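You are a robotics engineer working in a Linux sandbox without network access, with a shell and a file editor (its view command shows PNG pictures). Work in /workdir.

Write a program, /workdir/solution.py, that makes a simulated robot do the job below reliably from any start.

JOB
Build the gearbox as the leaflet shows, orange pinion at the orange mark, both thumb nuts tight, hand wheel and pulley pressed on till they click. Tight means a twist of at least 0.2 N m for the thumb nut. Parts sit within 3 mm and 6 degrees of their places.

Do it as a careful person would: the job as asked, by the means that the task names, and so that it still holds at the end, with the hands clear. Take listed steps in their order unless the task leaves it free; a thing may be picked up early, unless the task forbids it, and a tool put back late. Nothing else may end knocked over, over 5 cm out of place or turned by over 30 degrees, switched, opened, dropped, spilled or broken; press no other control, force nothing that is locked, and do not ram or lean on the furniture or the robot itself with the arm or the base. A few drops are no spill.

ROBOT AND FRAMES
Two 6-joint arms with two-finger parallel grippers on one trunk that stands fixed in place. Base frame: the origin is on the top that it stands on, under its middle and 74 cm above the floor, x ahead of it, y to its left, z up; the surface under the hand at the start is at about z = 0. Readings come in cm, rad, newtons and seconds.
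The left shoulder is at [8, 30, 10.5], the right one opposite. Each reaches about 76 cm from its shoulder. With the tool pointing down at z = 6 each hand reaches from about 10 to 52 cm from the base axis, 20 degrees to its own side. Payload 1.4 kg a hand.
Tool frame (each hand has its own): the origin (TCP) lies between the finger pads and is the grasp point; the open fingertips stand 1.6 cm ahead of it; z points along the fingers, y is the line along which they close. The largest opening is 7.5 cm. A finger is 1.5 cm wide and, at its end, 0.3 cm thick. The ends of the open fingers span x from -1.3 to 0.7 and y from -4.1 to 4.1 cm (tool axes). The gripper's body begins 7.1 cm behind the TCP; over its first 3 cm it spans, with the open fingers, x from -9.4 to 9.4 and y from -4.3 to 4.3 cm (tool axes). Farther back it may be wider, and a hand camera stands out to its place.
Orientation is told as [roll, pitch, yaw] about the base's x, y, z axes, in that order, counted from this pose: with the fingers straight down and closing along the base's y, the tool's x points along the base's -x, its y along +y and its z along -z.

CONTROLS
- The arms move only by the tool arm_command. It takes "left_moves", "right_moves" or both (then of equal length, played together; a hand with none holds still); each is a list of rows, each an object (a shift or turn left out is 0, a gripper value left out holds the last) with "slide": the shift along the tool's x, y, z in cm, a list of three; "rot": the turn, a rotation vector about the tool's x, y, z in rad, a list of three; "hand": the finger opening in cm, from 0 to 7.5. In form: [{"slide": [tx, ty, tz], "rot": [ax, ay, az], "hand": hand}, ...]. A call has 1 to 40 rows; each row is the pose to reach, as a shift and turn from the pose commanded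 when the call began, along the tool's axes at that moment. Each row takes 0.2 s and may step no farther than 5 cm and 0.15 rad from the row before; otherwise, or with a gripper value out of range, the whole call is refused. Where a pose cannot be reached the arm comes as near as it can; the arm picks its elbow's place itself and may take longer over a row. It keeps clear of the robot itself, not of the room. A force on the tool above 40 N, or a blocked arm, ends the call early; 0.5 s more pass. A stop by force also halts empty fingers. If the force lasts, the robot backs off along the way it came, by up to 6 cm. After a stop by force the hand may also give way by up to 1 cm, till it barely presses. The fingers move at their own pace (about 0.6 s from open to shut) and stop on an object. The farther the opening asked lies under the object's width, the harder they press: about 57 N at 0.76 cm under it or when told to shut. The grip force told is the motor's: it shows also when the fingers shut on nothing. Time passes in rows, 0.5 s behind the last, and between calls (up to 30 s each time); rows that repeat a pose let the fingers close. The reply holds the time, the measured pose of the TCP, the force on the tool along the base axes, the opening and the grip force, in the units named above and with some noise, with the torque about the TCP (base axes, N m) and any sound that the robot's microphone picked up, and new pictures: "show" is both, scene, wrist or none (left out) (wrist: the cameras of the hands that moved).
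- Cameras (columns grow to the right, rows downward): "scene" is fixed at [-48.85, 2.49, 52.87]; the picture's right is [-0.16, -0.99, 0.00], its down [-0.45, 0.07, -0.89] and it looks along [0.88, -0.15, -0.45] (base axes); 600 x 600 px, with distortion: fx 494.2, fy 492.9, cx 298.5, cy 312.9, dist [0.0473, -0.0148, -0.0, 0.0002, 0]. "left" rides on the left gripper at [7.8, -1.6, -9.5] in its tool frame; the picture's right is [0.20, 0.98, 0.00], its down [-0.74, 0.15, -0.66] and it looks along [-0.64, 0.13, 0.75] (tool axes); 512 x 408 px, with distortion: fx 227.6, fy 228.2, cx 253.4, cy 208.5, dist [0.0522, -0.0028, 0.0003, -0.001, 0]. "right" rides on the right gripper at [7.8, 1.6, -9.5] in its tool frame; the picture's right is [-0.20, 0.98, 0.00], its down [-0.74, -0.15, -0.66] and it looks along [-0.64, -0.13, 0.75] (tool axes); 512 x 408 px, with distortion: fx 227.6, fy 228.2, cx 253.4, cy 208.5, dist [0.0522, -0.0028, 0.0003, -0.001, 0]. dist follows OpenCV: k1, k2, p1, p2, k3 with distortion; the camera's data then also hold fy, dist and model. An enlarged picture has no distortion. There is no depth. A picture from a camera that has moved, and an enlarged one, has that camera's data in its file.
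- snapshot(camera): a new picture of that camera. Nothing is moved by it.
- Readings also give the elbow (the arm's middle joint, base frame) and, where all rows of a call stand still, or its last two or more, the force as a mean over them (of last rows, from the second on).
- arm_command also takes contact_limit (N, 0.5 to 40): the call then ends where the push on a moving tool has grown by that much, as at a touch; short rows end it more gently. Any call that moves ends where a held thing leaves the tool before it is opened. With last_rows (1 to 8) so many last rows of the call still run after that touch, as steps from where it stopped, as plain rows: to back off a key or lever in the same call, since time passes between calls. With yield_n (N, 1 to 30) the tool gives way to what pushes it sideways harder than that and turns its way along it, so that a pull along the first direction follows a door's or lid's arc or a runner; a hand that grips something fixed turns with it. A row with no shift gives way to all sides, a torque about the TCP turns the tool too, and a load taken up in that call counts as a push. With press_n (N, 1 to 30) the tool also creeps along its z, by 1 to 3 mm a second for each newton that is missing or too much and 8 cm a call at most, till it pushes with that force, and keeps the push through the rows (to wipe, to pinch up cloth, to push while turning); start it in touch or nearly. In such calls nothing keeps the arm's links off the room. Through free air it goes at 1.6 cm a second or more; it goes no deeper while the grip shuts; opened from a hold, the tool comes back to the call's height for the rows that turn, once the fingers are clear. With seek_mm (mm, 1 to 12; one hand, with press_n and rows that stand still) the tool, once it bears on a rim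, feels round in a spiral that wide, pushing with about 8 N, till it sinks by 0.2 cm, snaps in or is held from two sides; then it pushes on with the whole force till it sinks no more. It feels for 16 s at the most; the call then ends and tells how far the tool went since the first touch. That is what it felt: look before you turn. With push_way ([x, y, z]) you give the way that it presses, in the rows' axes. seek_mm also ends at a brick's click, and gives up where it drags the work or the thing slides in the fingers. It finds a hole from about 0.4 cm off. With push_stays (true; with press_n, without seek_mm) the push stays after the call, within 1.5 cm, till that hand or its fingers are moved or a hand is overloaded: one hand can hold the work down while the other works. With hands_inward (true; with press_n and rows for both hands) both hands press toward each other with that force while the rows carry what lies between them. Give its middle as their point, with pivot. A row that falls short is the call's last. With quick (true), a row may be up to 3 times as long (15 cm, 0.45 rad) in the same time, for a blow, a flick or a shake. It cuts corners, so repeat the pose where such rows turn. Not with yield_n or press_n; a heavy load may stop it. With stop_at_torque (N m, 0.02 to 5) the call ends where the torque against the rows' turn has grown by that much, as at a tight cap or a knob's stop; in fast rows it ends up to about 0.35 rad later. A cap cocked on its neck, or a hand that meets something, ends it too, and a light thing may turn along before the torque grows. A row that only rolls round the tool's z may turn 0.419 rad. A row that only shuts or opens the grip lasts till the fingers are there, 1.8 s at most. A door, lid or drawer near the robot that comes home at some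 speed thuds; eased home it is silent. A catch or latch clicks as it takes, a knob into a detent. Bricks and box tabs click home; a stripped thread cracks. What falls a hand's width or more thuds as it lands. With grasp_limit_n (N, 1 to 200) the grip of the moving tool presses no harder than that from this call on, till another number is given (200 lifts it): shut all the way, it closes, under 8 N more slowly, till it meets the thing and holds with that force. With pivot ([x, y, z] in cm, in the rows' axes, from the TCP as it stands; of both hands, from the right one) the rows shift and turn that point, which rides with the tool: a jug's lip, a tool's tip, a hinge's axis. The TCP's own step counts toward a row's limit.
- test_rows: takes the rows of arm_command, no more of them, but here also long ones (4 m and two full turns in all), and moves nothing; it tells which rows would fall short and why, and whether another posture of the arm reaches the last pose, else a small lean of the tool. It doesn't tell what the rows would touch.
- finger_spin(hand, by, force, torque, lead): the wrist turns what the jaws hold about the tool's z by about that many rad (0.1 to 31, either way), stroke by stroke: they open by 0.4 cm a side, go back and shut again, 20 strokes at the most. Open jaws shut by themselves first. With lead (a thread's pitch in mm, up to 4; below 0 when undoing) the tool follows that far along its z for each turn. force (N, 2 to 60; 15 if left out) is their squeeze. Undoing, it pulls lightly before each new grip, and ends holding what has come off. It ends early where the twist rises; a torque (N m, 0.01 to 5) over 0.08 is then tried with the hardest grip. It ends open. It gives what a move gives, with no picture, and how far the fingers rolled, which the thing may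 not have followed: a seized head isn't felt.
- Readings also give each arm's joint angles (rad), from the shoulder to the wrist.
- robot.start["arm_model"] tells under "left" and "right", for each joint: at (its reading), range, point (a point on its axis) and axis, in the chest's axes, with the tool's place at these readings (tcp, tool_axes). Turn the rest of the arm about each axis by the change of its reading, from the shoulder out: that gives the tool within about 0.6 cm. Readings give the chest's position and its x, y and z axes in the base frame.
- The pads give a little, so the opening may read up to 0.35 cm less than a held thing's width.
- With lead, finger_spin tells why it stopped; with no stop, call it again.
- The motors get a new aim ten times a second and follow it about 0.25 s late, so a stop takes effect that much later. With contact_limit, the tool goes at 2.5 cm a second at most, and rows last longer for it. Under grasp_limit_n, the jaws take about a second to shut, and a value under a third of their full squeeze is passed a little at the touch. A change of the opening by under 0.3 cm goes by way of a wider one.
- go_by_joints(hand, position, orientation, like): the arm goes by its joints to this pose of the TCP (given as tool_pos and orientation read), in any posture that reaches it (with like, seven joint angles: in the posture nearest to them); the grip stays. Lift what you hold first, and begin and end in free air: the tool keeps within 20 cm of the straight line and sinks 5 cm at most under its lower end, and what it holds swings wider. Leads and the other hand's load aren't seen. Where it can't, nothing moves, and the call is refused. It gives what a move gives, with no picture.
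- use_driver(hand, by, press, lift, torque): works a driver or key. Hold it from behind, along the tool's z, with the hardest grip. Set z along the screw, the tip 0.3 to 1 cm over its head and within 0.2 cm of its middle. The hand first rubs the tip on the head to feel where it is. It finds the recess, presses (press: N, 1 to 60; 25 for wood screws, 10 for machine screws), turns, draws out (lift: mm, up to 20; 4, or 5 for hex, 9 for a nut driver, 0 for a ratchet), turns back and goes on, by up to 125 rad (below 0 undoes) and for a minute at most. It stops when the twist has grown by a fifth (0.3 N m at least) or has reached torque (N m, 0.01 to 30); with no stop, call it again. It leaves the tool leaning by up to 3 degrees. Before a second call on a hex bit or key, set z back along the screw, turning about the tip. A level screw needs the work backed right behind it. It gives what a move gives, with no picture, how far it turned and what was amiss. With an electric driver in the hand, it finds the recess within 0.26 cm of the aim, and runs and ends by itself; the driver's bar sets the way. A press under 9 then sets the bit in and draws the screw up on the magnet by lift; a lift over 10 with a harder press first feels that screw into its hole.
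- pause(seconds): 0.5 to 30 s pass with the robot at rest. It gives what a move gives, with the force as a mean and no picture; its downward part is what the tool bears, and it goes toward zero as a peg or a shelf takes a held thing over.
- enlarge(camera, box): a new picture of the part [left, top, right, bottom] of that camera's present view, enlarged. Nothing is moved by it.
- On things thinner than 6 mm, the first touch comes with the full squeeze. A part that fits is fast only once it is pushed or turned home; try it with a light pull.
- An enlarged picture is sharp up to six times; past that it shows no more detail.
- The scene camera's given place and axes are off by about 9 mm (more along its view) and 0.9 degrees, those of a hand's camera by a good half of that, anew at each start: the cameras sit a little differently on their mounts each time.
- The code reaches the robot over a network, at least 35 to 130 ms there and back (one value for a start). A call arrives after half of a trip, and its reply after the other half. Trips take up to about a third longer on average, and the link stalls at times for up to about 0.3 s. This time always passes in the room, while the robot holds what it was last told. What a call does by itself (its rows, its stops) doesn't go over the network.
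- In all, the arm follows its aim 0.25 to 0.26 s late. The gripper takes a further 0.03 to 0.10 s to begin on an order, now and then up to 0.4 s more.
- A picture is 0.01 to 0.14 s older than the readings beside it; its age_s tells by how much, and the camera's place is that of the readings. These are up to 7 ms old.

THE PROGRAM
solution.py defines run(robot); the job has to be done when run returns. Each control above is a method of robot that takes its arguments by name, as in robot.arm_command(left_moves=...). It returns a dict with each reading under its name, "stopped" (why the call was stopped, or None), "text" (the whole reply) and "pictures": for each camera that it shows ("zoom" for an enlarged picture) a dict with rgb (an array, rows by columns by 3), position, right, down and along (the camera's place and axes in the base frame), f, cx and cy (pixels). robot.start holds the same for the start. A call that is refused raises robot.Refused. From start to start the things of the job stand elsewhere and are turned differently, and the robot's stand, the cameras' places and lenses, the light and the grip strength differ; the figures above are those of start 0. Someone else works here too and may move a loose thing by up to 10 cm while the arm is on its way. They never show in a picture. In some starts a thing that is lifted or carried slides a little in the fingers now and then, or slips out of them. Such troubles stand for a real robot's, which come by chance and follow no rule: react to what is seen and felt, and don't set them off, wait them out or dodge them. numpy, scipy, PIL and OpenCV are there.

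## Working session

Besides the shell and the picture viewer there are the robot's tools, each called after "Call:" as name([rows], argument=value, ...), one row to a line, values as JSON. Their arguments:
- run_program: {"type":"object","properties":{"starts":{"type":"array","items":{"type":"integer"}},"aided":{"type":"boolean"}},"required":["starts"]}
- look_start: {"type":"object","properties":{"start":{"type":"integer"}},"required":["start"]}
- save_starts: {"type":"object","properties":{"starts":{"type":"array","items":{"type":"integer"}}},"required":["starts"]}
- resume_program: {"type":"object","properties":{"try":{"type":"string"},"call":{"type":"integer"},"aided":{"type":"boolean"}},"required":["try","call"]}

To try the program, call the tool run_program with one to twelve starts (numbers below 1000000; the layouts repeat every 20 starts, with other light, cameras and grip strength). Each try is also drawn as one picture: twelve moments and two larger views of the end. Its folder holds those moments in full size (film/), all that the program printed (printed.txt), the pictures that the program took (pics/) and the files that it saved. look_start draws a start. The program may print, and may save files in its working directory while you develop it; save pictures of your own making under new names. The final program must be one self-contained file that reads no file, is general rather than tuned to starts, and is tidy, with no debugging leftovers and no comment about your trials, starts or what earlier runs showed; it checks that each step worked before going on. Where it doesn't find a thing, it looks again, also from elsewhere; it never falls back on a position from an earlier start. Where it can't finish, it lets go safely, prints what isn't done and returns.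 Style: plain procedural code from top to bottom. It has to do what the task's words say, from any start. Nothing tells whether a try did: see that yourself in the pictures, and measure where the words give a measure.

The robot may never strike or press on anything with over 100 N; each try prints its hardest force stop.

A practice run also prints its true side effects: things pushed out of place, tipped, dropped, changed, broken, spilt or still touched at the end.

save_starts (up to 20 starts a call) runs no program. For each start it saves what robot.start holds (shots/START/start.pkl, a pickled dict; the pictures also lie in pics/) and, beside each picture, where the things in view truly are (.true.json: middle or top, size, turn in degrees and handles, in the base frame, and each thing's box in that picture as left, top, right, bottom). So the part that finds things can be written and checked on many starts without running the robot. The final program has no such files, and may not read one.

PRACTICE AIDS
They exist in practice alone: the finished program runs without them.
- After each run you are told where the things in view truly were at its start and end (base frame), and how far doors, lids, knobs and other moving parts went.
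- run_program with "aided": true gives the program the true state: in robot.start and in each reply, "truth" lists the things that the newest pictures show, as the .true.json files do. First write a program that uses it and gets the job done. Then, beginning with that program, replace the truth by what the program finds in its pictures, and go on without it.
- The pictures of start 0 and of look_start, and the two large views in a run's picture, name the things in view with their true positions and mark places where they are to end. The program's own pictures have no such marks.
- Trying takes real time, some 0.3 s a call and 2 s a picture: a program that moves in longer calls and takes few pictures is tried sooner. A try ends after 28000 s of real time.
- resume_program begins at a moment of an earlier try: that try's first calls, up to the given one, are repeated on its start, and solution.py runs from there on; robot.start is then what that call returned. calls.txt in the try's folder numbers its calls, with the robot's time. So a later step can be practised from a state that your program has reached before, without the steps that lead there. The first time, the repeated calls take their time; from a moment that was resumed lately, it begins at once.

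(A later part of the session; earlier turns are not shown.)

```bash
cd /workdir && wc -l src/*.py && cat src/50_room.py
```

```text
   147 src/10_geometry.py
   132 src/20_shapes.py
   187 src/30_vision.py
   180 src/40_arms.py
   253 src/50_room.py
   146 src/60_calibration.py
   231 src/65_finding.py
    97 src/68_survey.py
   278 src/70_handling.py
   418 src/80_building.py
  2069 total


# ----------------------------------------------------------------------------- keeping clear
# The arms are covered with balls (x, y, z, radius). What stands on the table is a set of columns,
# the leaflets and the wall are boards.

def finger_balls():
    balls = []
    for z in np.r_[np.arange(1.6, -1.5, -0.4), np.arange(-1.6, -4.7, -0.75)]:
        thick = np.interp(-z, (-1.6, 0, 1.5, 4.6), (0.3, 0.8, 1.6, 2.6))
        far = np.interp(-z, (-1.6, 1.2, 4.6), (-0.6, -2.7, -5.0))
        for x in np.linspace(far, 0.7, int(np.ceil((0.7 - far) / 0.55)) + 1):
            balls += [(x, y, z, 0) for y in np.linspace(0, thick, 2 + int(thick / 1.2))]
    return np.array(balls)


FINGER_BALLS = finger_balls()
BODY_BALLS = np.array([(x, y, -5.5, 0.8) for x in np.linspace(-8.7, 0.5, 9) for y in np.linspace(-5.2, 5.2, 9)]
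                      + [(-4.4, 0, -10.5, 5.0), (-4.4, 0, -16, 4.0), (3, 0, -11.5, 2.8)])
LINK_BALLS = ((0, (0, 0, 8), 6.0), (1, (2, 0, 15), 5.0), (1, (2, 0, 22), 5.0), (1, (2, 0, 30), 5.0), (1, (2, 0, 37), 5.5),
              (2, (8, 0, 42), 5.0), (2, (14, 0, 43), 4.5), (2, (20, 0, 43), 4.5), (3, (26.5, 0, 43), 4.5),
              (3, (31.5, 0, 41), 4.0), (3, (31.5, 0, 36), 4.0))
POLE = np.array([0, 0, 0, 0, 5.0, 80, 0])


def hand_balls(arm, gap, load=True):
    """The balls of the hand and of what it holds, in the tool frame."""
    finger = FINGER_BALLS + (0, gap / 2, 0, 0)
    balls = [finger, finger * (1, -1, 1, 1), BODY_BALLS, [(8.3, arm.mount[1, 3], -11, 2.2)]]
    if load and arm.held:
        points = carry(arm.grip, arm.held.kind.hull)
        balls.append(np.c_[points, np.zeros(len(points))])
    return np.vstack(balls)


def moved_balls(T, balls):
    return np.c_[carry(T, balls[:, :3]), balls[:, 3]]


def link_balls(arm, joints):
    links = link_poses(arm.stand, joints)
    return np.array([(*carry(links[link], middle), radius) for link, middle, radius in LINK_BALLS])


def placed_columns(shape, T):
    """A shape's columns where it stands, each with its heading as a seventh number."""
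    tops = carry(T, shape.columns[:, [0, 1, 5]])
    return np.c_[tops[:, :2], shape.columns[:, 2:5], tops[:, 2], np.full(len(tops), heading(T))]


def robot_columns():
    return np.array([POLE] + [(*arm.stand[:2, 3], 3.6, 10, 0, 2.2, 0) for arm in world.arms])


def standing_things(skip=()):
    return [thing for thing in world.things if thing.state not in ("held", "lost") and not any(thing is other for other in skip)]


def all_columns(skip=()):
    return np.vstack([robot_columns()] + [placed_columns(thing.kind.shape, thing.pose) for thing in standing_things(skip)])


def column_gaps(balls, columns):
    away = balls[:, None, :2] - columns[:, :2]
    cos, sin = np.cos(columns[:, 6]), np.sin(columns[:, 6])
    along = np.maximum(np.abs(away[..., 0] * cos + away[..., 1] * sin) - columns[:, 2], 0)
    across = np.maximum(np.abs(away[..., 1] * cos - away[..., 0] * sin) - columns[:, 3], 0)
    flat, up = np.hypot(along, across) - columns[:, 4] - 1e-3, balls[:, 2:3] - columns[:, 5]
    return np.where((flat > 0) & (up > 0), np.hypot(flat, up), np.where(flat > -2e-3, np.maximum(flat, up), up)) - balls[:, 3:]


def board_gap(balls):
    least = 99.0
    for board in world.boards:
        local = carry(inverse(board.pose), balls[:, :3])
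        front = (-local[:, 1] + local[:, 2] * np.tan(board.lean)) * np.cos(board.lean)
        outside = np.c_[np.abs(local[:, 0]) - board.half, np.maximum(front, local[:, 1] - 20), local[:, 2] - board.height]
        gaps = np.linalg.norm(np.maximum(outside, 0), axis=1) + np.minimum(outside.max(1), 0)
        least = min(least, (gaps - balls[:, 3]).min())
    return least


def room_at(arm, joints, hand, columns):
    """The least gap between the arm and the room in this posture, and the hand's lowest point."""
    balls = moved_balls(forward(arm.stand, joints), hand)
    middle, low = balls[:, :2].mean(0), (balls[:, 2] - balls[:, 3]).min()
    reach = np.hypot(columns[:, 2], columns[:, 3]) + columns[:, 4] + 22
    near = columns[(np.linalg.norm(columns[:, :2] - middle, axis=1) < reach) & (columns[:, 5] > low - 3)]
    whole = np.vstack([balls[::5], balls[balls[:, 3] > 1], link_balls(arm, joints)[1:]])
    gaps = [3.0, board_gap(whole) - 0.6, column_gaps(whole, POLE[None]).min() - 0.5]
    if len(near):
        gaps.append(column_gaps(balls[balls[:, 2] - balls[:, 3] < near[:, 5].max() + 3], near).min(initial=3.0))
    feet = np.array([[*each.stand[:2, 3], 0, 0, 6.5, 17, 0] for each in world.arms])
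    gaps.append(column_gaps(balls[::3], feet).min())
    return min(gaps), low


def arm_balls(arm, joints):
    hand = np.array([(0, 0, -1, 4.5), (-4, 0, -6, 6.5), (-4.4, 0, -13, 5), (7, 0, -11, 4)])
    return np.vstack([link_balls(arm, joints), moved_balls(forward(arm.stand, joints), hand)])


def gap_between(first, second):
    return (np.linalg.norm(first[:, None, :3] - second[:, :3], axis=2) - first[:, 3:] - second[:, 3]).min()


def other_arm(arm):
    return world.arms[arm is world.arms[0]]


# ----------------------------------------------------------------------------------- travelling

JOINT_LEVERS = np.array([35, 35, 30, 25, 20, 12])


def raised(arm, T, height):
    """The joints that put the tool above its pose at a height, leaning as far as that needs."""
    wrist = carry(T, WRIST_IN_TOOL) - arm.stand[:3, 3]
    outward = np.array([wrist[0], wrist[1], 0]) / length(wrist[:2])
    for lean in np.arange(0, 61, 6) * DEG:
        turn = rot(np.cross(outward, (0, 0, lean))) @ T[:3, :3]
        joints = joints_for(arm, pose((*T[:2, 3], max(height, T[2, 3])), turn), 0.02)
        if joints is not None:
            return joints
    return None


def tucked(arm, swing, elbow=18):
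    """The joints of an arm drawn in and swung to a bearing."""
    return np.array([swing, -21 * DEG, elbow * DEG, -10 * DEG, 0, 0]) + arm.errors[:6]


def paced(arm, corners):
    """Rows along straight legs in joint space, starting and ending gently."""
    marks = [0.0]
    for a, b in zip(corners, corners[1:]):
        poses = [forward(arm.stand, a + share * (b - a)) for share in np.linspace(0, 1, 5)]
        steps = np.array([to_twist(inverse(A) @ B) for A, B in zip(poses, poses[1:])]) * 4
        marks.append(marks[-1] + 1e-3 + max(np.linalg.norm(steps[:, 3:], axis=1).max() / 3.2,
                                            np.linalg.norm(steps[:, :3], axis=1).max() / 0.1, np.abs(b - a).max() / 0.13))
    speeds = np.r_[0.35, 0.7, np.ones(max(0, int(np.ceil(marks[-1] - 2.1)))), 0.7, 0.35]
    along = np.cumsum(speeds) / speeds.sum() * marks[-1]
    return np.array([np.interp(along, marks, column) for column in np.array(corners).T]).T


def line_between(a, b):
    return np.linspace(a, b, 2 + int(length((b - a) * JOINT_LEVERS) / 1.5))[1:]


def grow(tree, target, clear):
    """Lengthens the branch that ends nearest to a posture as far toward it as is clear."""
    branch = tree[np.linalg.norm((np.array([branch[-1] for branch in tree]) - target) * JOINT_LEVERS, axis=1).argmin()]
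    steps = list(takewhile(clear, line_between(branch[-1], target)))
    tree += [branch + [joints] for joints in steps[::-4]]
    return branch + steps[-1:]


def explore(arm, ends, lifted, clear):
    """The corners of a clear way between two postures, from random trees that grow out of both, or None."""
    trees, swings = [[[joints]] for joints in ends], [joints[0] for joints in ends]
    for tree, joints in zip(trees, lifted):
        grow(tree, joints, clear)
    for count in range(1200):
        shoulder, elbow, pitch, roll = world.dice.triangular((-0.9, -0.7, -0.8, -0.4), (-0.6, 0.4, 0, 0), (0.8, 0.9, 0.4, 0.4))
        swing, spin = world.dice.uniform((min(swings) - 0.3, -1.9), (max(swings) + 0.3, 1.9))
        target = np.array([swing, shoulder, elbow, pitch - shoulder - elbow, roll, spin])
        if within_limits(target - arm.errors[:6], 0.03):
            own = grow(trees[count % 2], target, clear)
            other = grow(trees[1 - count % 2], own[-1], clear)
            if np.allclose(own[-1], other[-1]):
                corners = (own + other[-2::-1])[::-1 if count % 2 else 1]
                for k in range(len(corners) - 2, 0, -1):
                    if all(map(clear, line_between(corners[k - 1], corners[k + 1]))):
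                        del corners[k]
                return corners
    return None


def route(arm, goal, gap):
    """The rows of a way to the goal that keeps clear, or None."""
    start, hand, columns = true_joints(arm), hand_balls(arm, max(gap, arm.gap)), all_columns()
    other = arm_balls(other_arm(arm), true_joints(other_arm(arm)))
    ends = [forward(arm.stand, joints) for joints in (start, goal)]
    rooms = [room_at(arm, joints, hand, columns) for joints in (start, goal)]
    apart = min(2.5, gap_between(arm_balls(arm, start), other), max(-1.0, gap_between(arm_balls(arm, goal), other))) - 0.5

    def clear(joints):
        room, low = room_at(arm, joints, hand, columns)
        distances = [length((forward(arm.stand, joints) - T)[:2, 3]) for T in ends]
        wanted = min(1.2, *(room_there - 0.3 + 0.25 * d for (room_there, _), d in zip(rooms, distances)))
        floor = min(7.5, *(low_there - 0.5 + 0.6 * max(0, d - 3) for (_, low_there), d in zip(rooms, distances)))
        return room >= wanted and low >= floor and gap_between(arm_balls(arm, joints), other) >= apart

    inner = [tucked(arm, joints[0]) for joints in (start, goal)]
    lifts = [[raised(arm, T, height) for T in ends] for height in (13, 17, 10.5)]
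    lifts = [[own if lifted is None else lifted for own, lifted in zip((start, goal), pair)] for pair in lifts]
    for vias in [[]] + [[up, *middle, down] for up, down in lifts for middle in ([], inner[:1], inner[1:], inner)]:
        path = paced(arm, [start, *vias, goal])
        if all(clear(joints) for first in range(3) for joints in path[first::3]):
            return path
    corners = explore(arm, (start, goal), lifts[0], clear)
    dlog("  explored", corners and np.array(corners) / DEG)  #D
    return corners and paced(arm, corners)


def make_way(arm, goal):
    """Draws the other arm in and swings it aside, if it is near this arm's goal."""
    other, here = other_arm(arm), true_joints(arm)
    needed = np.vstack([arm_balls(arm, here + share * (goal - here)) for share in (0.25, 0.5, 0.75, 1)])
    if gap_between(needed, arm_balls(other, true_joints(other))) > 5:
        return
    hand, columns, choices = hand_balls(other, other.gap), all_columns(), []
    for swing in np.arange(-120, 121, 15) * DEG:
        joints = tucked(other, swing)
        if room_at(other, joints, hand, columns)[0] > 1.2:
            spare = min(12.0, gap_between(needed, arm_balls(other, joints)))
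            choices.append((3 * abs(swing - other.home[0]) - spare, joints))
    for _, joints in sorted(choices, key=lambda choice: choice[0]):
        path = route(other, joints, other.gap)
        if path is not None:
            follow(other, path)
            return


def travel(arm, goal, gap=None):
    """Moves through free air to true joint angles."""
    if goal is None:
        raise Trouble("a pose is out of reach")
    make_way(arm, goal)
    path = route(arm, goal, arm.gap if gap is None else gap)
    if path is None:
        raise Trouble("there is no clear way")
    unstopped(follow(arm, path, gap))
    if np.abs(true_joints(arm) - goal).max() > 6 * DEG:
        dlog("  off", (true_joints(arm) - goal) / DEG, goal / DEG)  #D
        raise Trouble("the arm did not arrive")


def viewpoints(arm, point, distances, yaws=(0, -35, 35, -70, 70), rolls=(0,), lowest=8.5):
    """Clear postures that have the point in the camera's view, above the fingers."""
    bearing = np.arctan2(*(point - arm.stand[:3, 3])[1::-1])
    mount, hand, columns = camera_in_tool(arm), hand_balls(arm, WIDEST), all_columns()
    for distance in distances:
        sight = carry(mount, distance * np.array([0, -0.35, 0.94]))
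        for lean in (0, 12, 24, 36, 48):
            for yaw in yaws:
                for roll in rolls:
                    turn = tool_turn(bearing + yaw * DEG, lean * DEG, roll * DEG)
                    joints = joints_for(arm, pose(point - turn @ sight, turn), 0.06)
                    if joints is not None:
                        room, low = room_at(arm, joints, hand, columns)
                        if room > 2 and low > lowest:
                            yield joints
```

```bash
cd /workdir && cat src/40_arms.py
```

```text
# ----------------------------------------------------------------------------------------- arms
# An arm's errors hold, for its six joints each, the offset, the sag under load and the slack,
# then how its camera sits against the given mount, and how its stand sits on the table. Friction leaves a joint behind its aim, at
# one or the other side of a band, according to the way it went last.

BAND = np.array([0.58, 1.86, 1.68, 1.43, 1.03, 1.4]) * DEG
BAND_MIDDLE = np.array([0, 0, -0.32, 0.15, 0.06, 0]) * DEG
USUAL_ERRORS = np.r_[[0] * 6, 0, 0.04, 0.1, 0.17, 0.25, 0, -0.18, [-0.06] * 5, [0] * 7, -0.7, [0] * 4] * DEG
ERROR_SIZES = np.r_[np.r_[1, 1, 1.2, 4, 3, 3, [0.15] * 6, [0.05] * 6, [0.6] * 3] * DEG, 0.5, 0.5, 1, DEG, DEG, 1e-4, 2, 2, 1]
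PICTURE_SIZE = np.array([512, 408])

world = SimpleNamespace()


def read_tool(reply, side):
    roll, pitch, yaw = reply[side + "_orientation"]
    return pose(reply[side + "_tool_pos"], rot((0, 0, yaw)) @ rot((0, pitch, 0)) @ rot((roll, 0, 0)) @ DOWN)


def given_camera(picture):
    left, _, right = np.linalg.svd(np.stack([picture["right"], picture["down"], picture["along"]], 1))
    return pose(picture["position"], left @ right)


def make_arm(side, start):
    tool, picture = read_tool(start, side), start["pictures"][side]
    stand = pose(STANDS[side])
    q = backward(stand, tool)
    return SimpleNamespace(
        side=side, nominal=stand, stand=stand, q=q, aim=q.copy(), home=q.copy(), way=np.zeros(6), errors=USUAL_ERRORS.copy(),
        gap=start[side + "_finger_gap"], mount=inverse(tool) @ given_camera(picture), table=TABLE_RGB,
        lens=(picture["f"], np.array([picture["cx"], picture["cy"]]), picture["dist"][0]),
        fingers=None, sightings=[], held=None, grip=None, first_grip=None)


def note_readings(reply):
    world.heard += str(reply.get("heard") or "")
    for arm in world.arms:
        q = backward(arm.nominal, read_tool(reply, arm.side))
        arm.q, arm.gap = arm.q if q is None else q, reply[arm.side + "_finger_gap"]
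    return reply


def joint_errors(arm, q, way):
    return arm.errors[:6] + arm.errors[6:12] * weight_torques(q) + arm.errors[12:18] * way


def true_joints(arm):
    return arm.q + joint_errors(arm, arm.q, arm.way)


def tool_at(arm, q, way):
    return forward(arm.stand, q + joint_errors(arm, q, way))


def tool_now(arm):
    return forward(arm.stand, true_joints(arm))


def joints_for(arm, T, margin=0.0):
    """The true joint angles for a tool pose, or None if it is out of reach."""
    joints = backward(arm.stand, T)
    return joints if joints is not None and within_limits(joints - arm.errors[:6], margin) else None


def camera_in_tool(arm):
    return arm.mount @ from_twist(arm.errors[18:24])


def place_view(view):
    """Sets a picture's tool and camera poses by the arm's present calibration."""
    view.tool = tool_at(view.arm, view.q, view.way)
    view.camera, view.layers = view.tool @ camera_in_tool(view.arm), {}
    return view


def make_view(arm, picture):
    return place_view(SimpleNamespace(
        arm=arm, rgb=picture["rgb"], f=picture["f"], centre=np.array([picture["cx"], picture["cy"]]),
        q=arm.q, way=arm.way, gap=arm.gap, other=arm_balls(other_arm(arm), true_joints(other_arm(arm))),
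        blur=2.0 + 0.3 * picture["f"] / arm.lens[0]))


def look(arm, points=None, margin=1.0):
    """A picture from the hand's camera, enlarged round the points with a margin in cm."""
    low, high = np.zeros(2), PICTURE_SIZE
    if points is not None:
        f, centre, bulge = arm.lens
        local = carry(inverse(tool_now(arm) @ camera_in_tool(arm)), points)
        depths = np.maximum(local[:, 2:], 3.0)
        flat = np.clip(local[:, :2] / depths, -1.2, 1.2)
        pixels = centre + f * flat * (1 + bulge * (flat * flat).sum(1, keepdims=True))
        first, last = np.clip([(pixels - f * margin / depths).min(0), (pixels + f * margin / depths).max(0)], 0, PICTURE_SIZE)
        size = PICTURE_SIZE * np.clip(((last - first) / PICTURE_SIZE).max(), 0.28, 1)
        low = np.clip((first + last - size) / 2, 0, PICTURE_SIZE - size)
        high = low + size
    box = [int(value) for value in (*low, *high)]
    return make_view(arm, world.robot.enlarge(camera=arm.side, box=box)["pictures"]["zoom"])


def send(arm, aims, gap=None, **options):
    """One command through these joint aims."""
    origin, rows = inverse(forward(arm.nominal, arm.aim)), []
    for aim in aims:
        twist = to_twist(origin @ forward(arm.nominal, aim))
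        rows.append({"slide": twist[3:].tolist(), "rot": twist[:3].tolist()})
        if gap is not None:
            rows[-1]["hand"] = float(np.clip(gap, 0, WIDEST))
    reply = note_readings(world.robot.arm_command(**{arm.side + "_moves": rows}, **options))
    arm.aim = aims[-1]
    if reply["stopped"] or "press_n" in options:
        arm.aim, arm.way = arm.q + BAND_MIDDLE, np.zeros(6)
    return reply


def follow(arm, path, gap=None, rest=1, touching=False, **options):
    """Moves through true joint angles, each aim set ahead by the friction."""
    joints, way, aims, ways = true_joints(arm), arm.way, [], []
    world.before = (arm.q, arm.way, arm.aim)  #D
    for goal in list(path) + [path[-1]] * rest:
        moving = ((goal - joints) * way > 0) | (np.abs(goal - joints) > 0.12 * DEG)
        way, joints = np.where(moving, np.sign(goal - joints), way), np.where(moving, goal, joints)
        last = aims[-1] if aims else arm.aim
        aim = joints - joint_errors(arm, joints - arm.errors[:6], way) + BAND_MIDDLE + way * BAND / 2
        step = to_twist(inverse(forward(arm.nominal, last)) @ forward(arm.nominal, aim))
        count = 1 + int(max(length(step[:3]) / 0.14, length(step[3:]) / 4.6))
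        aims += list(np.linspace(last, aim, count + 1)[1:])
        ways += [way] * count
    for rows in np.array_split(np.arange(len(aims)), 1 + len(aims) // 28):
        arm.way = ways[rows[-1]]
        reply = send(arm, [aims[row] for row in rows], gap, **options)
        if reply["stopped"]:
            return reply
    note_follow(arm, way, touching)  #D
    if not touching and "press_n" not in options:
        arm.aim = arm.q + BAND_MIDDLE + way * BAND / 2
    return reply


def between(A, B, share):
    return pose(A[:3, 3] + share * (B[:3, 3] - A[:3, 3]), rot(share * rotvec(B[:3, :3] @ A[:3, :3].T)) @ A[:3, :3])


def unstopped(reply):
    if reply["stopped"]:
        raise Trouble("the hand was stopped: " + str(reply["stopped"]))
    return reply


def slide_to(arm, T, pace=1.5, **options):
    """Moves the tool straight to a pose, by so many cm a row."""
    start = tool_now(arm)
    twist = to_twist(inverse(start) @ T)
    count = int(np.ceil(max(length(twist[3:]) / pace, length(twist[:3]) / 0.08, 1)))
    path = [joints_for(arm, between(start, T, (row + 1) / count), -0.03) for row in range(count)]
    if any(joints is None for joints in path):
        raise Trouble("a pose is out of reach")
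    return unstopped(follow(arm, path, **options))


def settle(arm, T, gap=None):
    """Takes up a pose close by, with every joint arriving the way that it will go on downward."""
    goal, lower = joints_for(arm, T, -0.03), joints_for(arm, shifted(T, (0, 0, -1)), -0.1)
    if goal is None or lower is None:
        raise Trouble("a pose is out of reach")
    way = np.where(np.abs(lower - goal) > 0.1 * DEG, np.sign(lower - goal), 1)
    run_up = way * np.maximum(0.45 * DEG, 0.4 * np.abs(lower - goal))
    unstopped(follow(arm, [goal - share * run_up for share in (1, 1, 0.5, 0.15, 0)], gap))


def relax(arm):
    """Takes the pressure off what the hand touches."""
    arm.way = np.zeros(6)
    send(arm, [arm.q + BAND_MIDDLE])


def set_fingers(arm, gap, **options):
    return send(arm, [arm.aim] * 2, gap, **options)
```

```bash
cd /workdir && cat src/70_handling.py
```

```text
# ------------------------------------------------------------------------------ choosing a grip
# A grip is the pose of the thing in the tool frame. A station is a pose at which a thing is to be
# held, with how far the hand must be able to rise from there and how wide its fingers will open.

def grip_of(kind, lean, roll=0.0):
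    turn = tool_turn(0, lean, roll)
    height = kind.low + 0.48 * np.cos(lean) + 0.62 * abs(np.sin(lean))
    return inverse(pose((0, 0, height) - turn[:, 2], turn))


def opening(kind, spare=1.4):
    return min(WIDEST, kind.width + spare)


def station(kind, T, rise=None):
    """A station on the table, or with a rise given, on the base."""
    clear = 2.2 if kind in (AXLE, COVER) else min(2.5, kind.height - kind.low + 0.8)
    return SimpleNamespace(pose=T, rise=rise or clear, gap=opening(kind, 0.7 if rise else 1.4), weight=1 if rise else 0.5)


def reach_cost(arm, T):
    """How awkward a tool pose is for the arm, or None if it is out of reach."""
    joints = joints_for(arm, T, 0.025)
    if joints is None:
        return None
    q = joints - arm.errors[:6]
    spare = np.minimum(q - JOINT_LOW, JOINT_HIGH - q)
    failures = sum(other is arm and length((T - tool)[:2, 3]) < 3 and length(T[:3, :3] - tool[:3, :3]) < 0.5
                   for other, tool in world.failures)
    return 0.2 * q[5] ** 2 + 0.6 * q[4] ** 2 + 5 * max(0, 0.35 - spare[2]) + 8 * np.maximum(0, 0.1 - spare).sum() + 2 * failures


def best_posture(arm, thing, grip, stop):
    """The cost and the tool pose of the best way to hold a thing at a station."""
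    kind, choices = thing.kind, []
    for spin in (0, np.pi) if kind is COVER else np.arange(36) * 10 * DEG:
        tool = stop.pose @ upright(0, 0, 0, spin) @ inverse(grip)
        costs = [reach_cost(arm, shifted(tool, (0, 0, z))) for z in (stop.rise, 0)]
        if None not in costs:
            choices.append((max(costs), tool))
    hand, columns, best = hand_balls(arm, stop.gap, False), all_columns([thing]), (np.inf, None)
    point = carry(stop.pose, (0, 0, kind.low / 2 + 0.3))
    aside = columns[np.linalg.norm(columns[:, :2] - point[:2], axis=1) > 0.5]
    for cost, tool in sorted(choices, key=lambda choice: choice[0]):
        if cost > best[0]:
            break
        room = min(room_at(arm, joints_for(arm, shifted(tool, (0, 0, z))), hand, columns)[0] for z in (0, 1.5, stop.rise))
        body = moved_balls(tool, hand[hand[:, 3] > 0])
        sight = np.c_[point + np.outer(np.linspace(0.15, 0.9, 12), carry(tool, arm.mount[:3, 3]) - point), np.full(12, 0.4)]
        cost += 2.5 * max(0, 0.9 - room) + 0.3 * (column_gaps(sight, aside).min(1) < 0).sum()
        if room > 0.12 and (body[:, 2] - body[:, 3]).min() > 0.6 and cost < best[0]:
            best = (cost, tool)
    return best


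def best_grip(arm, thing, stations, limit=np.inf):
    """The cheapest grip by which an arm can hold a thing at all of the stations, if under the limit."""
    kind, best = thing.kind, SimpleNamespace(cost=limit, tool=None)
    rolls = (0, 6, -6, 12, -12) if kind is COVER else (0,)
    tilts = [(lean, roll) for lean in (0, 6, -6, 12, -12, 18, -18, 24, 30, 36, 42) for roll in rolls]
    for lean, roll in sorted(tilts, key=lambda tilt: np.hypot(tilt[0], 2 * tilt[1])):
        grip, cost, tools = grip_of(kind, lean * DEG, roll * DEG), (lean / 20) ** 2 + (roll / 10) ** 2, []
        for stop in stations:
            if cost < best.cost:
                more, tool = best_posture(arm, thing, grip, stop)
                cost, tools = cost + stop.weight * more, tools + [tool]
        if cost < best.cost:
            best = SimpleNamespace(cost=cost, arm=arm, thing=thing, grip=grip, tool=tools[0])
    return best


def resting_places(thing, arms):
    """Stations at which a thing can be set down, those first that suit the arms best."""
    kind = thing.kind
    if kind is COVER:
        return [station(kind, shifted(world.rest.pose, (0, 0, REST.height)))]
    if kind is AXLE:
        holes = [world.rack.pose @ pose((x, 0, 0.4)) for x in RACK_X]
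        return [station(kind, T) for T in holes if all(length((T - other.pose)[:2, 3]) > 1 for other in things_of(AXLE, "loose"))]
    reach = int((kind.radius + 2.5) / CELL) * 2 + 1
    bare = cv2.erode(cv2.blur(world.maps["table"], (3, 3)), np.ones((reach, reach))) > 0.55
    cells = GROUND[::6, ::6][bare[::6, ::6]]
    balls = np.c_[cells, np.zeros(len(cells))]
    room = column_gaps(balls, all_columns([thing]) + (0, 0, 0, 0, 0, 99, 0)).min(1) - kind.radius
    costs = sum((np.linalg.norm(cells - arm.stand[:3, 3], axis=1) - 30) ** 2 for arm in arms) / 40 + 1.5 * np.maximum(0, 7 - room)
    order = [index for index in np.argsort(costs)[:60] if room[index] > 3 and board_gap(balls[index:index + 1]) > kind.radius + 6]
    return [station(kind, pose(cells[index])) for index in order[:12:2]]


# ------------------------------------------------------------------------------------ measuring

def occluders(skip, near, change=np.eye(4)):
    """The shapes and poses of the things near a place, which may hide others in a picture."""
    return [(thing.kind.shape, change @ thing.pose) for thing in standing_things(skip)
            if length(thing.pose[:2, 3] - near[:2]) < 7 + thing.kind.radius]


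def fit_part(view, kind, guess, slack, search, others):
    """Fits a part, trying the turns of its teeth."""
    toothy = kind.period > 0 and kind is not COVER
    slack = np.r_[slack[:2], kind.period / 3 if toothy else slack[2] if kind is COVER else 1e-3, slack[3:]]
    starts = [guess @ upright(0, 0, 0, share * kind.period) for share in ((0, -1 / 3, 1 / 3) if toothy else (0,))]
    return max((fit(view, kind.shape, start, slack, search, others) for start in starts), key=lambda result: result.found)


def measure_rack(view, search):
    """Notes the pose of the rack with the axles in it. Tells whether it is there."""
    axles = [inverse(world.rack.pose) @ thing.pose for thing in world.things if thing.holder is world.rack]
    pieces = [piece(carry(T, part.corners), part.colour, part.column) for T in axles for part in AXLE.shape.pieces]
    shape = make_shape(RACK.shape.pieces + pieces, 0.3)
    others = occluders([thing for thing in world.things if thing.kind in (RACK, AXLE)], world.rack.pose[:3, 3])
    result = fit(view, shape, world.rack.pose, (0.004, 0.004, 0.05, 1, 1, 0.1), search, others)
    dlog("  rack found %.2f/%d" % (result.found, result.points), "moved mm", (result.pose - world.rack.pose)[:3, 3] * 10)  #D
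    if result.found > 0.25:
        move_with(world.rack, result.pose)
    return result.found > 0.25


def sees_standing(arm, thing, margin, search):
    """Looks closely at a loose thing and notes its pose. Tells whether it is there."""
    kind, racked = thing.kind, thing.holder is world.rack
    view = look(arm, carry(thing.pose, kind.hull), margin + 2.5 * racked)
    keep(view, "stand " + kind.name, guess=thing.pose, kind=kind.name, things=[(t.kind.name, t.pose) for t in standing_things()])  #D
    if racked and not measure_rack(view, search * 1.6):
        return False
    slack, search = ((0.012, 0.012, 0, 0.12, 0.12, 0.03), 0.25) if racked else ((0.004, 0.004, 0.05, 1, 1, 0.12), search)
    result = fit_part(view, kind, thing.pose, slack, search, occluders([thing], thing.pose[:3, 3]))
    match = match_part(view, kind, result.pose) if kind in ROUND_PARTS else 1.0
    dlog("  stand", kind.name, "found %.2f/%d match %.2f" % (result.found, result.points, match), "moved mm", (result.pose - thing.pose)[:3, 3] * 10, "z %.2f" % result.pose[2, 3])  #D
    if result.found > 0.25 and match > 0.35:
        thing.pose = result.pose
        return True
    return racked


def measure_standing(arm, thing, margin, search):
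    """Notes the pose of a loose thing, from a second picture if need be. Raises Trouble if it is not there."""
    if sees_standing(arm, thing, margin, search):
        return
    note_readings(world.robot.pause(seconds=0.5))
    if sees_standing(arm, thing, margin + 1, search + 0.6):
        return
    world.mistakes.append((thing.kind, thing.pose[:3, 3]))
    for other in world.things:
        if other is thing or thing.holder is world.rack and (other is world.rack or other.holder is world.rack):
            other.state = "lost"
    raise Trouble("the " + thing.kind.name + " is not where it was")


def measure_held(arm, view):
    """Notes how the held thing sits in the fingers. A large slide is believed only if it shows clearly."""
    kind, guess = arm.held.kind, view.tool @ arm.first_grip
    near = fit_part(view, kind, guess, (0.006, 0.012, 0.01, 0.12, 0.06, 0.05), 0.25, [])
    far = fit_part(view, kind, guess, (0.01, 0.08, 0.02, 0.4, 0.08, 0.4), 0.9, [])
    dlog("  held", kind.name, "found %.2f/%d wide %.2f" % (near.found, near.points, far.found), "moved mm", (inverse(view.tool) @ near.pose - arm.first_grip)[:3, 3] * 10, "wide", (inverse(view.tool) @ far.pose - arm.first_grip)[:3, 3] * 10, to_twist(inverse(guess) @ far.pose)[:2] / DEG, "gap", arm.gap)  #D
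    if far.found > max(near.found + 0.2, 0.7 if kind is AXLE else 0.45):
        say("slid", kind.name, (inverse(view.tool) @ far.pose - arm.first_grip)[:3, 3] * 10, to_twist(inverse(guess) @ far.pose)[:2] / DEG)  #D
        arm.grip = arm.first_grip = inverse(view.tool) @ far.pose
    elif near.found > 0.45:
        arm.grip = inverse(view.tool) @ near.pose


# ----------------------------------------------------------------------------- picking, putting

def holding(arm):
    return abs(arm.gap - arm.held.kind.width + 0.1) < 0.4


def foot_now(arm):
    return tool_now(arm) @ arm.grip


def over(arm, T, height, like=None):
    """The tool pose that holds the held thing at a height over T, turned as it is now or in a like pose."""
    spin = wrap(heading((tool_now(arm) if like is None else like) @ arm.grip) - heading(T))
    spin = round(spin / np.pi) * np.pi if arm.held.kind is COVER else spin
    return T @ upright(0, 0, height, spin) @ inverse(arm.grip)


def lift(arm, height):
    """Draws the hand straight up as far as the arm allows, and leaning from there on."""
    here = tool_now(arm)
    steps = np.linspace(0, height, int(height / 0.8) + 2)[1:]
    path = [joints_for(arm, shifted(here, (0, 0, z)), -0.02) for z in steps]
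    path = [raised(arm, here, here[2, 3] + z) if joints is None else joints for joints, z in zip(path, steps)]
    corners = [true_joints(arm)] + [joints for joints in path if joints is not None]
    unstopped(follow(arm, [row for a, b in zip(corners, corners[1:]) for row in np.linspace(a, b, 2 + int(length(b - a) / 0.08))[1:]] or corners))


def shut_on(arm, thing):
    """Shuts the fingers on a thing between them."""
    grip, period = inverse(tool_now(arm)) @ thing.pose, thing.kind.period
    askew = np.arctan2(grip[1, 0], grip[1, 1])
    grip = grip @ upright(0, 0, 0, -(round(askew / period) * period if period else askew))
    set_fingers(arm, 0)
    grip[1, 3] = grip[1, 3] if thing.holder is world.base else -grip[1, 2] * (thing.kind.low + 0.5)
    arm.held, arm.grip, arm.first_grip, thing.state = thing, grip, grip, "held"
    dlog("  shut: gap %.2f" % arm.gap, "grip N", world.last[arm.side + "_grasp_force"])  #D
    if not holding(arm):
        raise Trouble("the fingers missed the " + thing.kind.name)


def reach_for(plan, measure):
    """Brings the open fingers down round a thing, measuring it from afar and from close by."""
    arm, thing, kind = plan.arm, plan.thing, plan.thing.kind
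    offset, first_heading = (plan.tool - thing.pose)[:3, 3], heading(thing.pose)

    def grip_pose(height):
        turn = rot((0, 0, wrap(heading(thing.pose) - first_heading) * (kind is COVER)))
        return pose(thing.pose[:3, 3] + turn @ offset + (0, 0, height), turn @ plan.tool[:3, :3])

    world.attempted = (arm, plan.tool)
    top = STUD_TOP if thing.holder is world.base else thing.pose[2, 3] + kind.height
    above = top + 1.5 - thing.pose[2, 3] - kind.low
    travel(arm, raised(arm, plan.tool, plan.tool[2, 3] + above), opening(kind, 0.9 if thing.holder is world.base else 1.4))
    measure(arm, thing, 2.0, 1.2)
    travel(arm, raised(arm, grip_pose(0), grip_pose(above)[2, 3]))
    slide_to(arm, grip_pose(0.7), 0.8)
    measure(arm, thing, 0.8, 0.4)
    settle(arm, grip_pose(0.5))
    slide_to(arm, grip_pose(0), 0.25)
    if length((tool_now(arm) - grip_pose(0))[:3, 3]) > 0.2:
        dlog("  near grip, off mm", (tool_now(arm) - grip_pose(0))[:3, 3] * 10, "F", world.last[arm.side + "_wrist_force"])  #D
        slide_to(arm, grip_pose(0), 0.15)
    dlog("  at grip, off mm", (tool_now(arm) - grip_pose(0))[:3, 3] * 10, "F", world.last[arm.side + "_wrist_force"])  #D
    if length((tool_now(arm) - grip_pose(0))[:3, 3]) > 0.5:
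        raise Trouble("the fingers do not get round the " + kind.name)


def pick(plan):
    arm, thing = plan.arm, plan.thing
    dlog("pick", thing.kind.name, arm.side, "cost %.1f lean %.0f" % (plan.cost, np.arccos(-plan.grip[2, 2]) / DEG), thing.pose[:3, 3])  #D
    reach_for(plan, measure_standing)
    thing.holder = None
    shut_on(arm, thing)
    slide_to(arm, shifted(tool_now(arm), (0, 0, station(thing.kind, thing.pose).rise)), 0.6)
    if not holding(arm):
        raise Trouble("the " + thing.kind.name + " slipped out")


def let_go(arm, holder, rise):
    """Opens the fingers and draws them up clear of the thing."""
    relax(arm)
    thing = arm.held
    thing.pose, thing.state, thing.holder = foot_now(arm), "built" if holder is world.base else "loose", holder
    arm.held = None
    set_fingers(arm, opening(thing.kind, 0.8))
    lift(arm, rise)


def put_down(arm, stops):
    """Sets the held thing down at the first of the stations that the arm can serve."""
    thing, kind = arm.held, arm.held.kind
    choices = [(*best_posture(arm, thing, arm.grip, stop), stop, rank) for rank, stop in enumerate(stops)]
    cost, tool, stop, _ = min(choices, key=lambda choice: choice[0] + choice[3], default=(np.inf, None, None, 0))
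    if tool is None:
        raise Trouble("there is no place to put the " + kind.name)
    dlog("put down", kind.name, stop.pose[:3, 3], "cost %.1f" % cost)  #D
    world.attempted = (arm, tool)
    travel(arm, raised(arm, tool, tool[2, 3] + stop.rise + 1))
    view = look(arm, carry(stop.pose, kind.hull * (1, 1, 2)), 3.5)
    measure_held(arm, view)
    if kind is AXLE:
        before = world.rack.pose
        measure_rack(view, 0.6)
        stop.pose = world.rack.pose @ inverse(before) @ stop.pose
    elif kind is not COVER and share_of(view, "table", carry(stop.pose, np.vstack([ring(r, r, 0) for r in (kind.radius, kind.radius + 1)]))) < 0.3:
        raise Trouble("the place for the " + kind.name + " is not free")
    slide_to(arm, over(arm, stop.pose, 1.9 if kind is AXLE else 0.6, tool), 0.8)
    settle(arm, over(arm, stop.pose, 1.9 if kind is AXLE else 0.6))
    slide_to(arm, over(arm, stop.pose, -0.3), 0.15, touching=True)
    dlog("  down mm", (foot_now(arm) - stop.pose)[:3, 3] * 10, "F", world.last[arm.side + "_wrist_force"])  #D
    if (foot_now(arm) - stop.pose)[2, 3] > 0.6:
        raise Trouble("the " + kind.name + " does not go down")
    let_go(arm, world.rack if kind is AXLE else None, kind.height - kind.low + 1)
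    thing.pose = stop.pose if kind is AXLE else level(thing.pose, stop.pose[2, 3])
```

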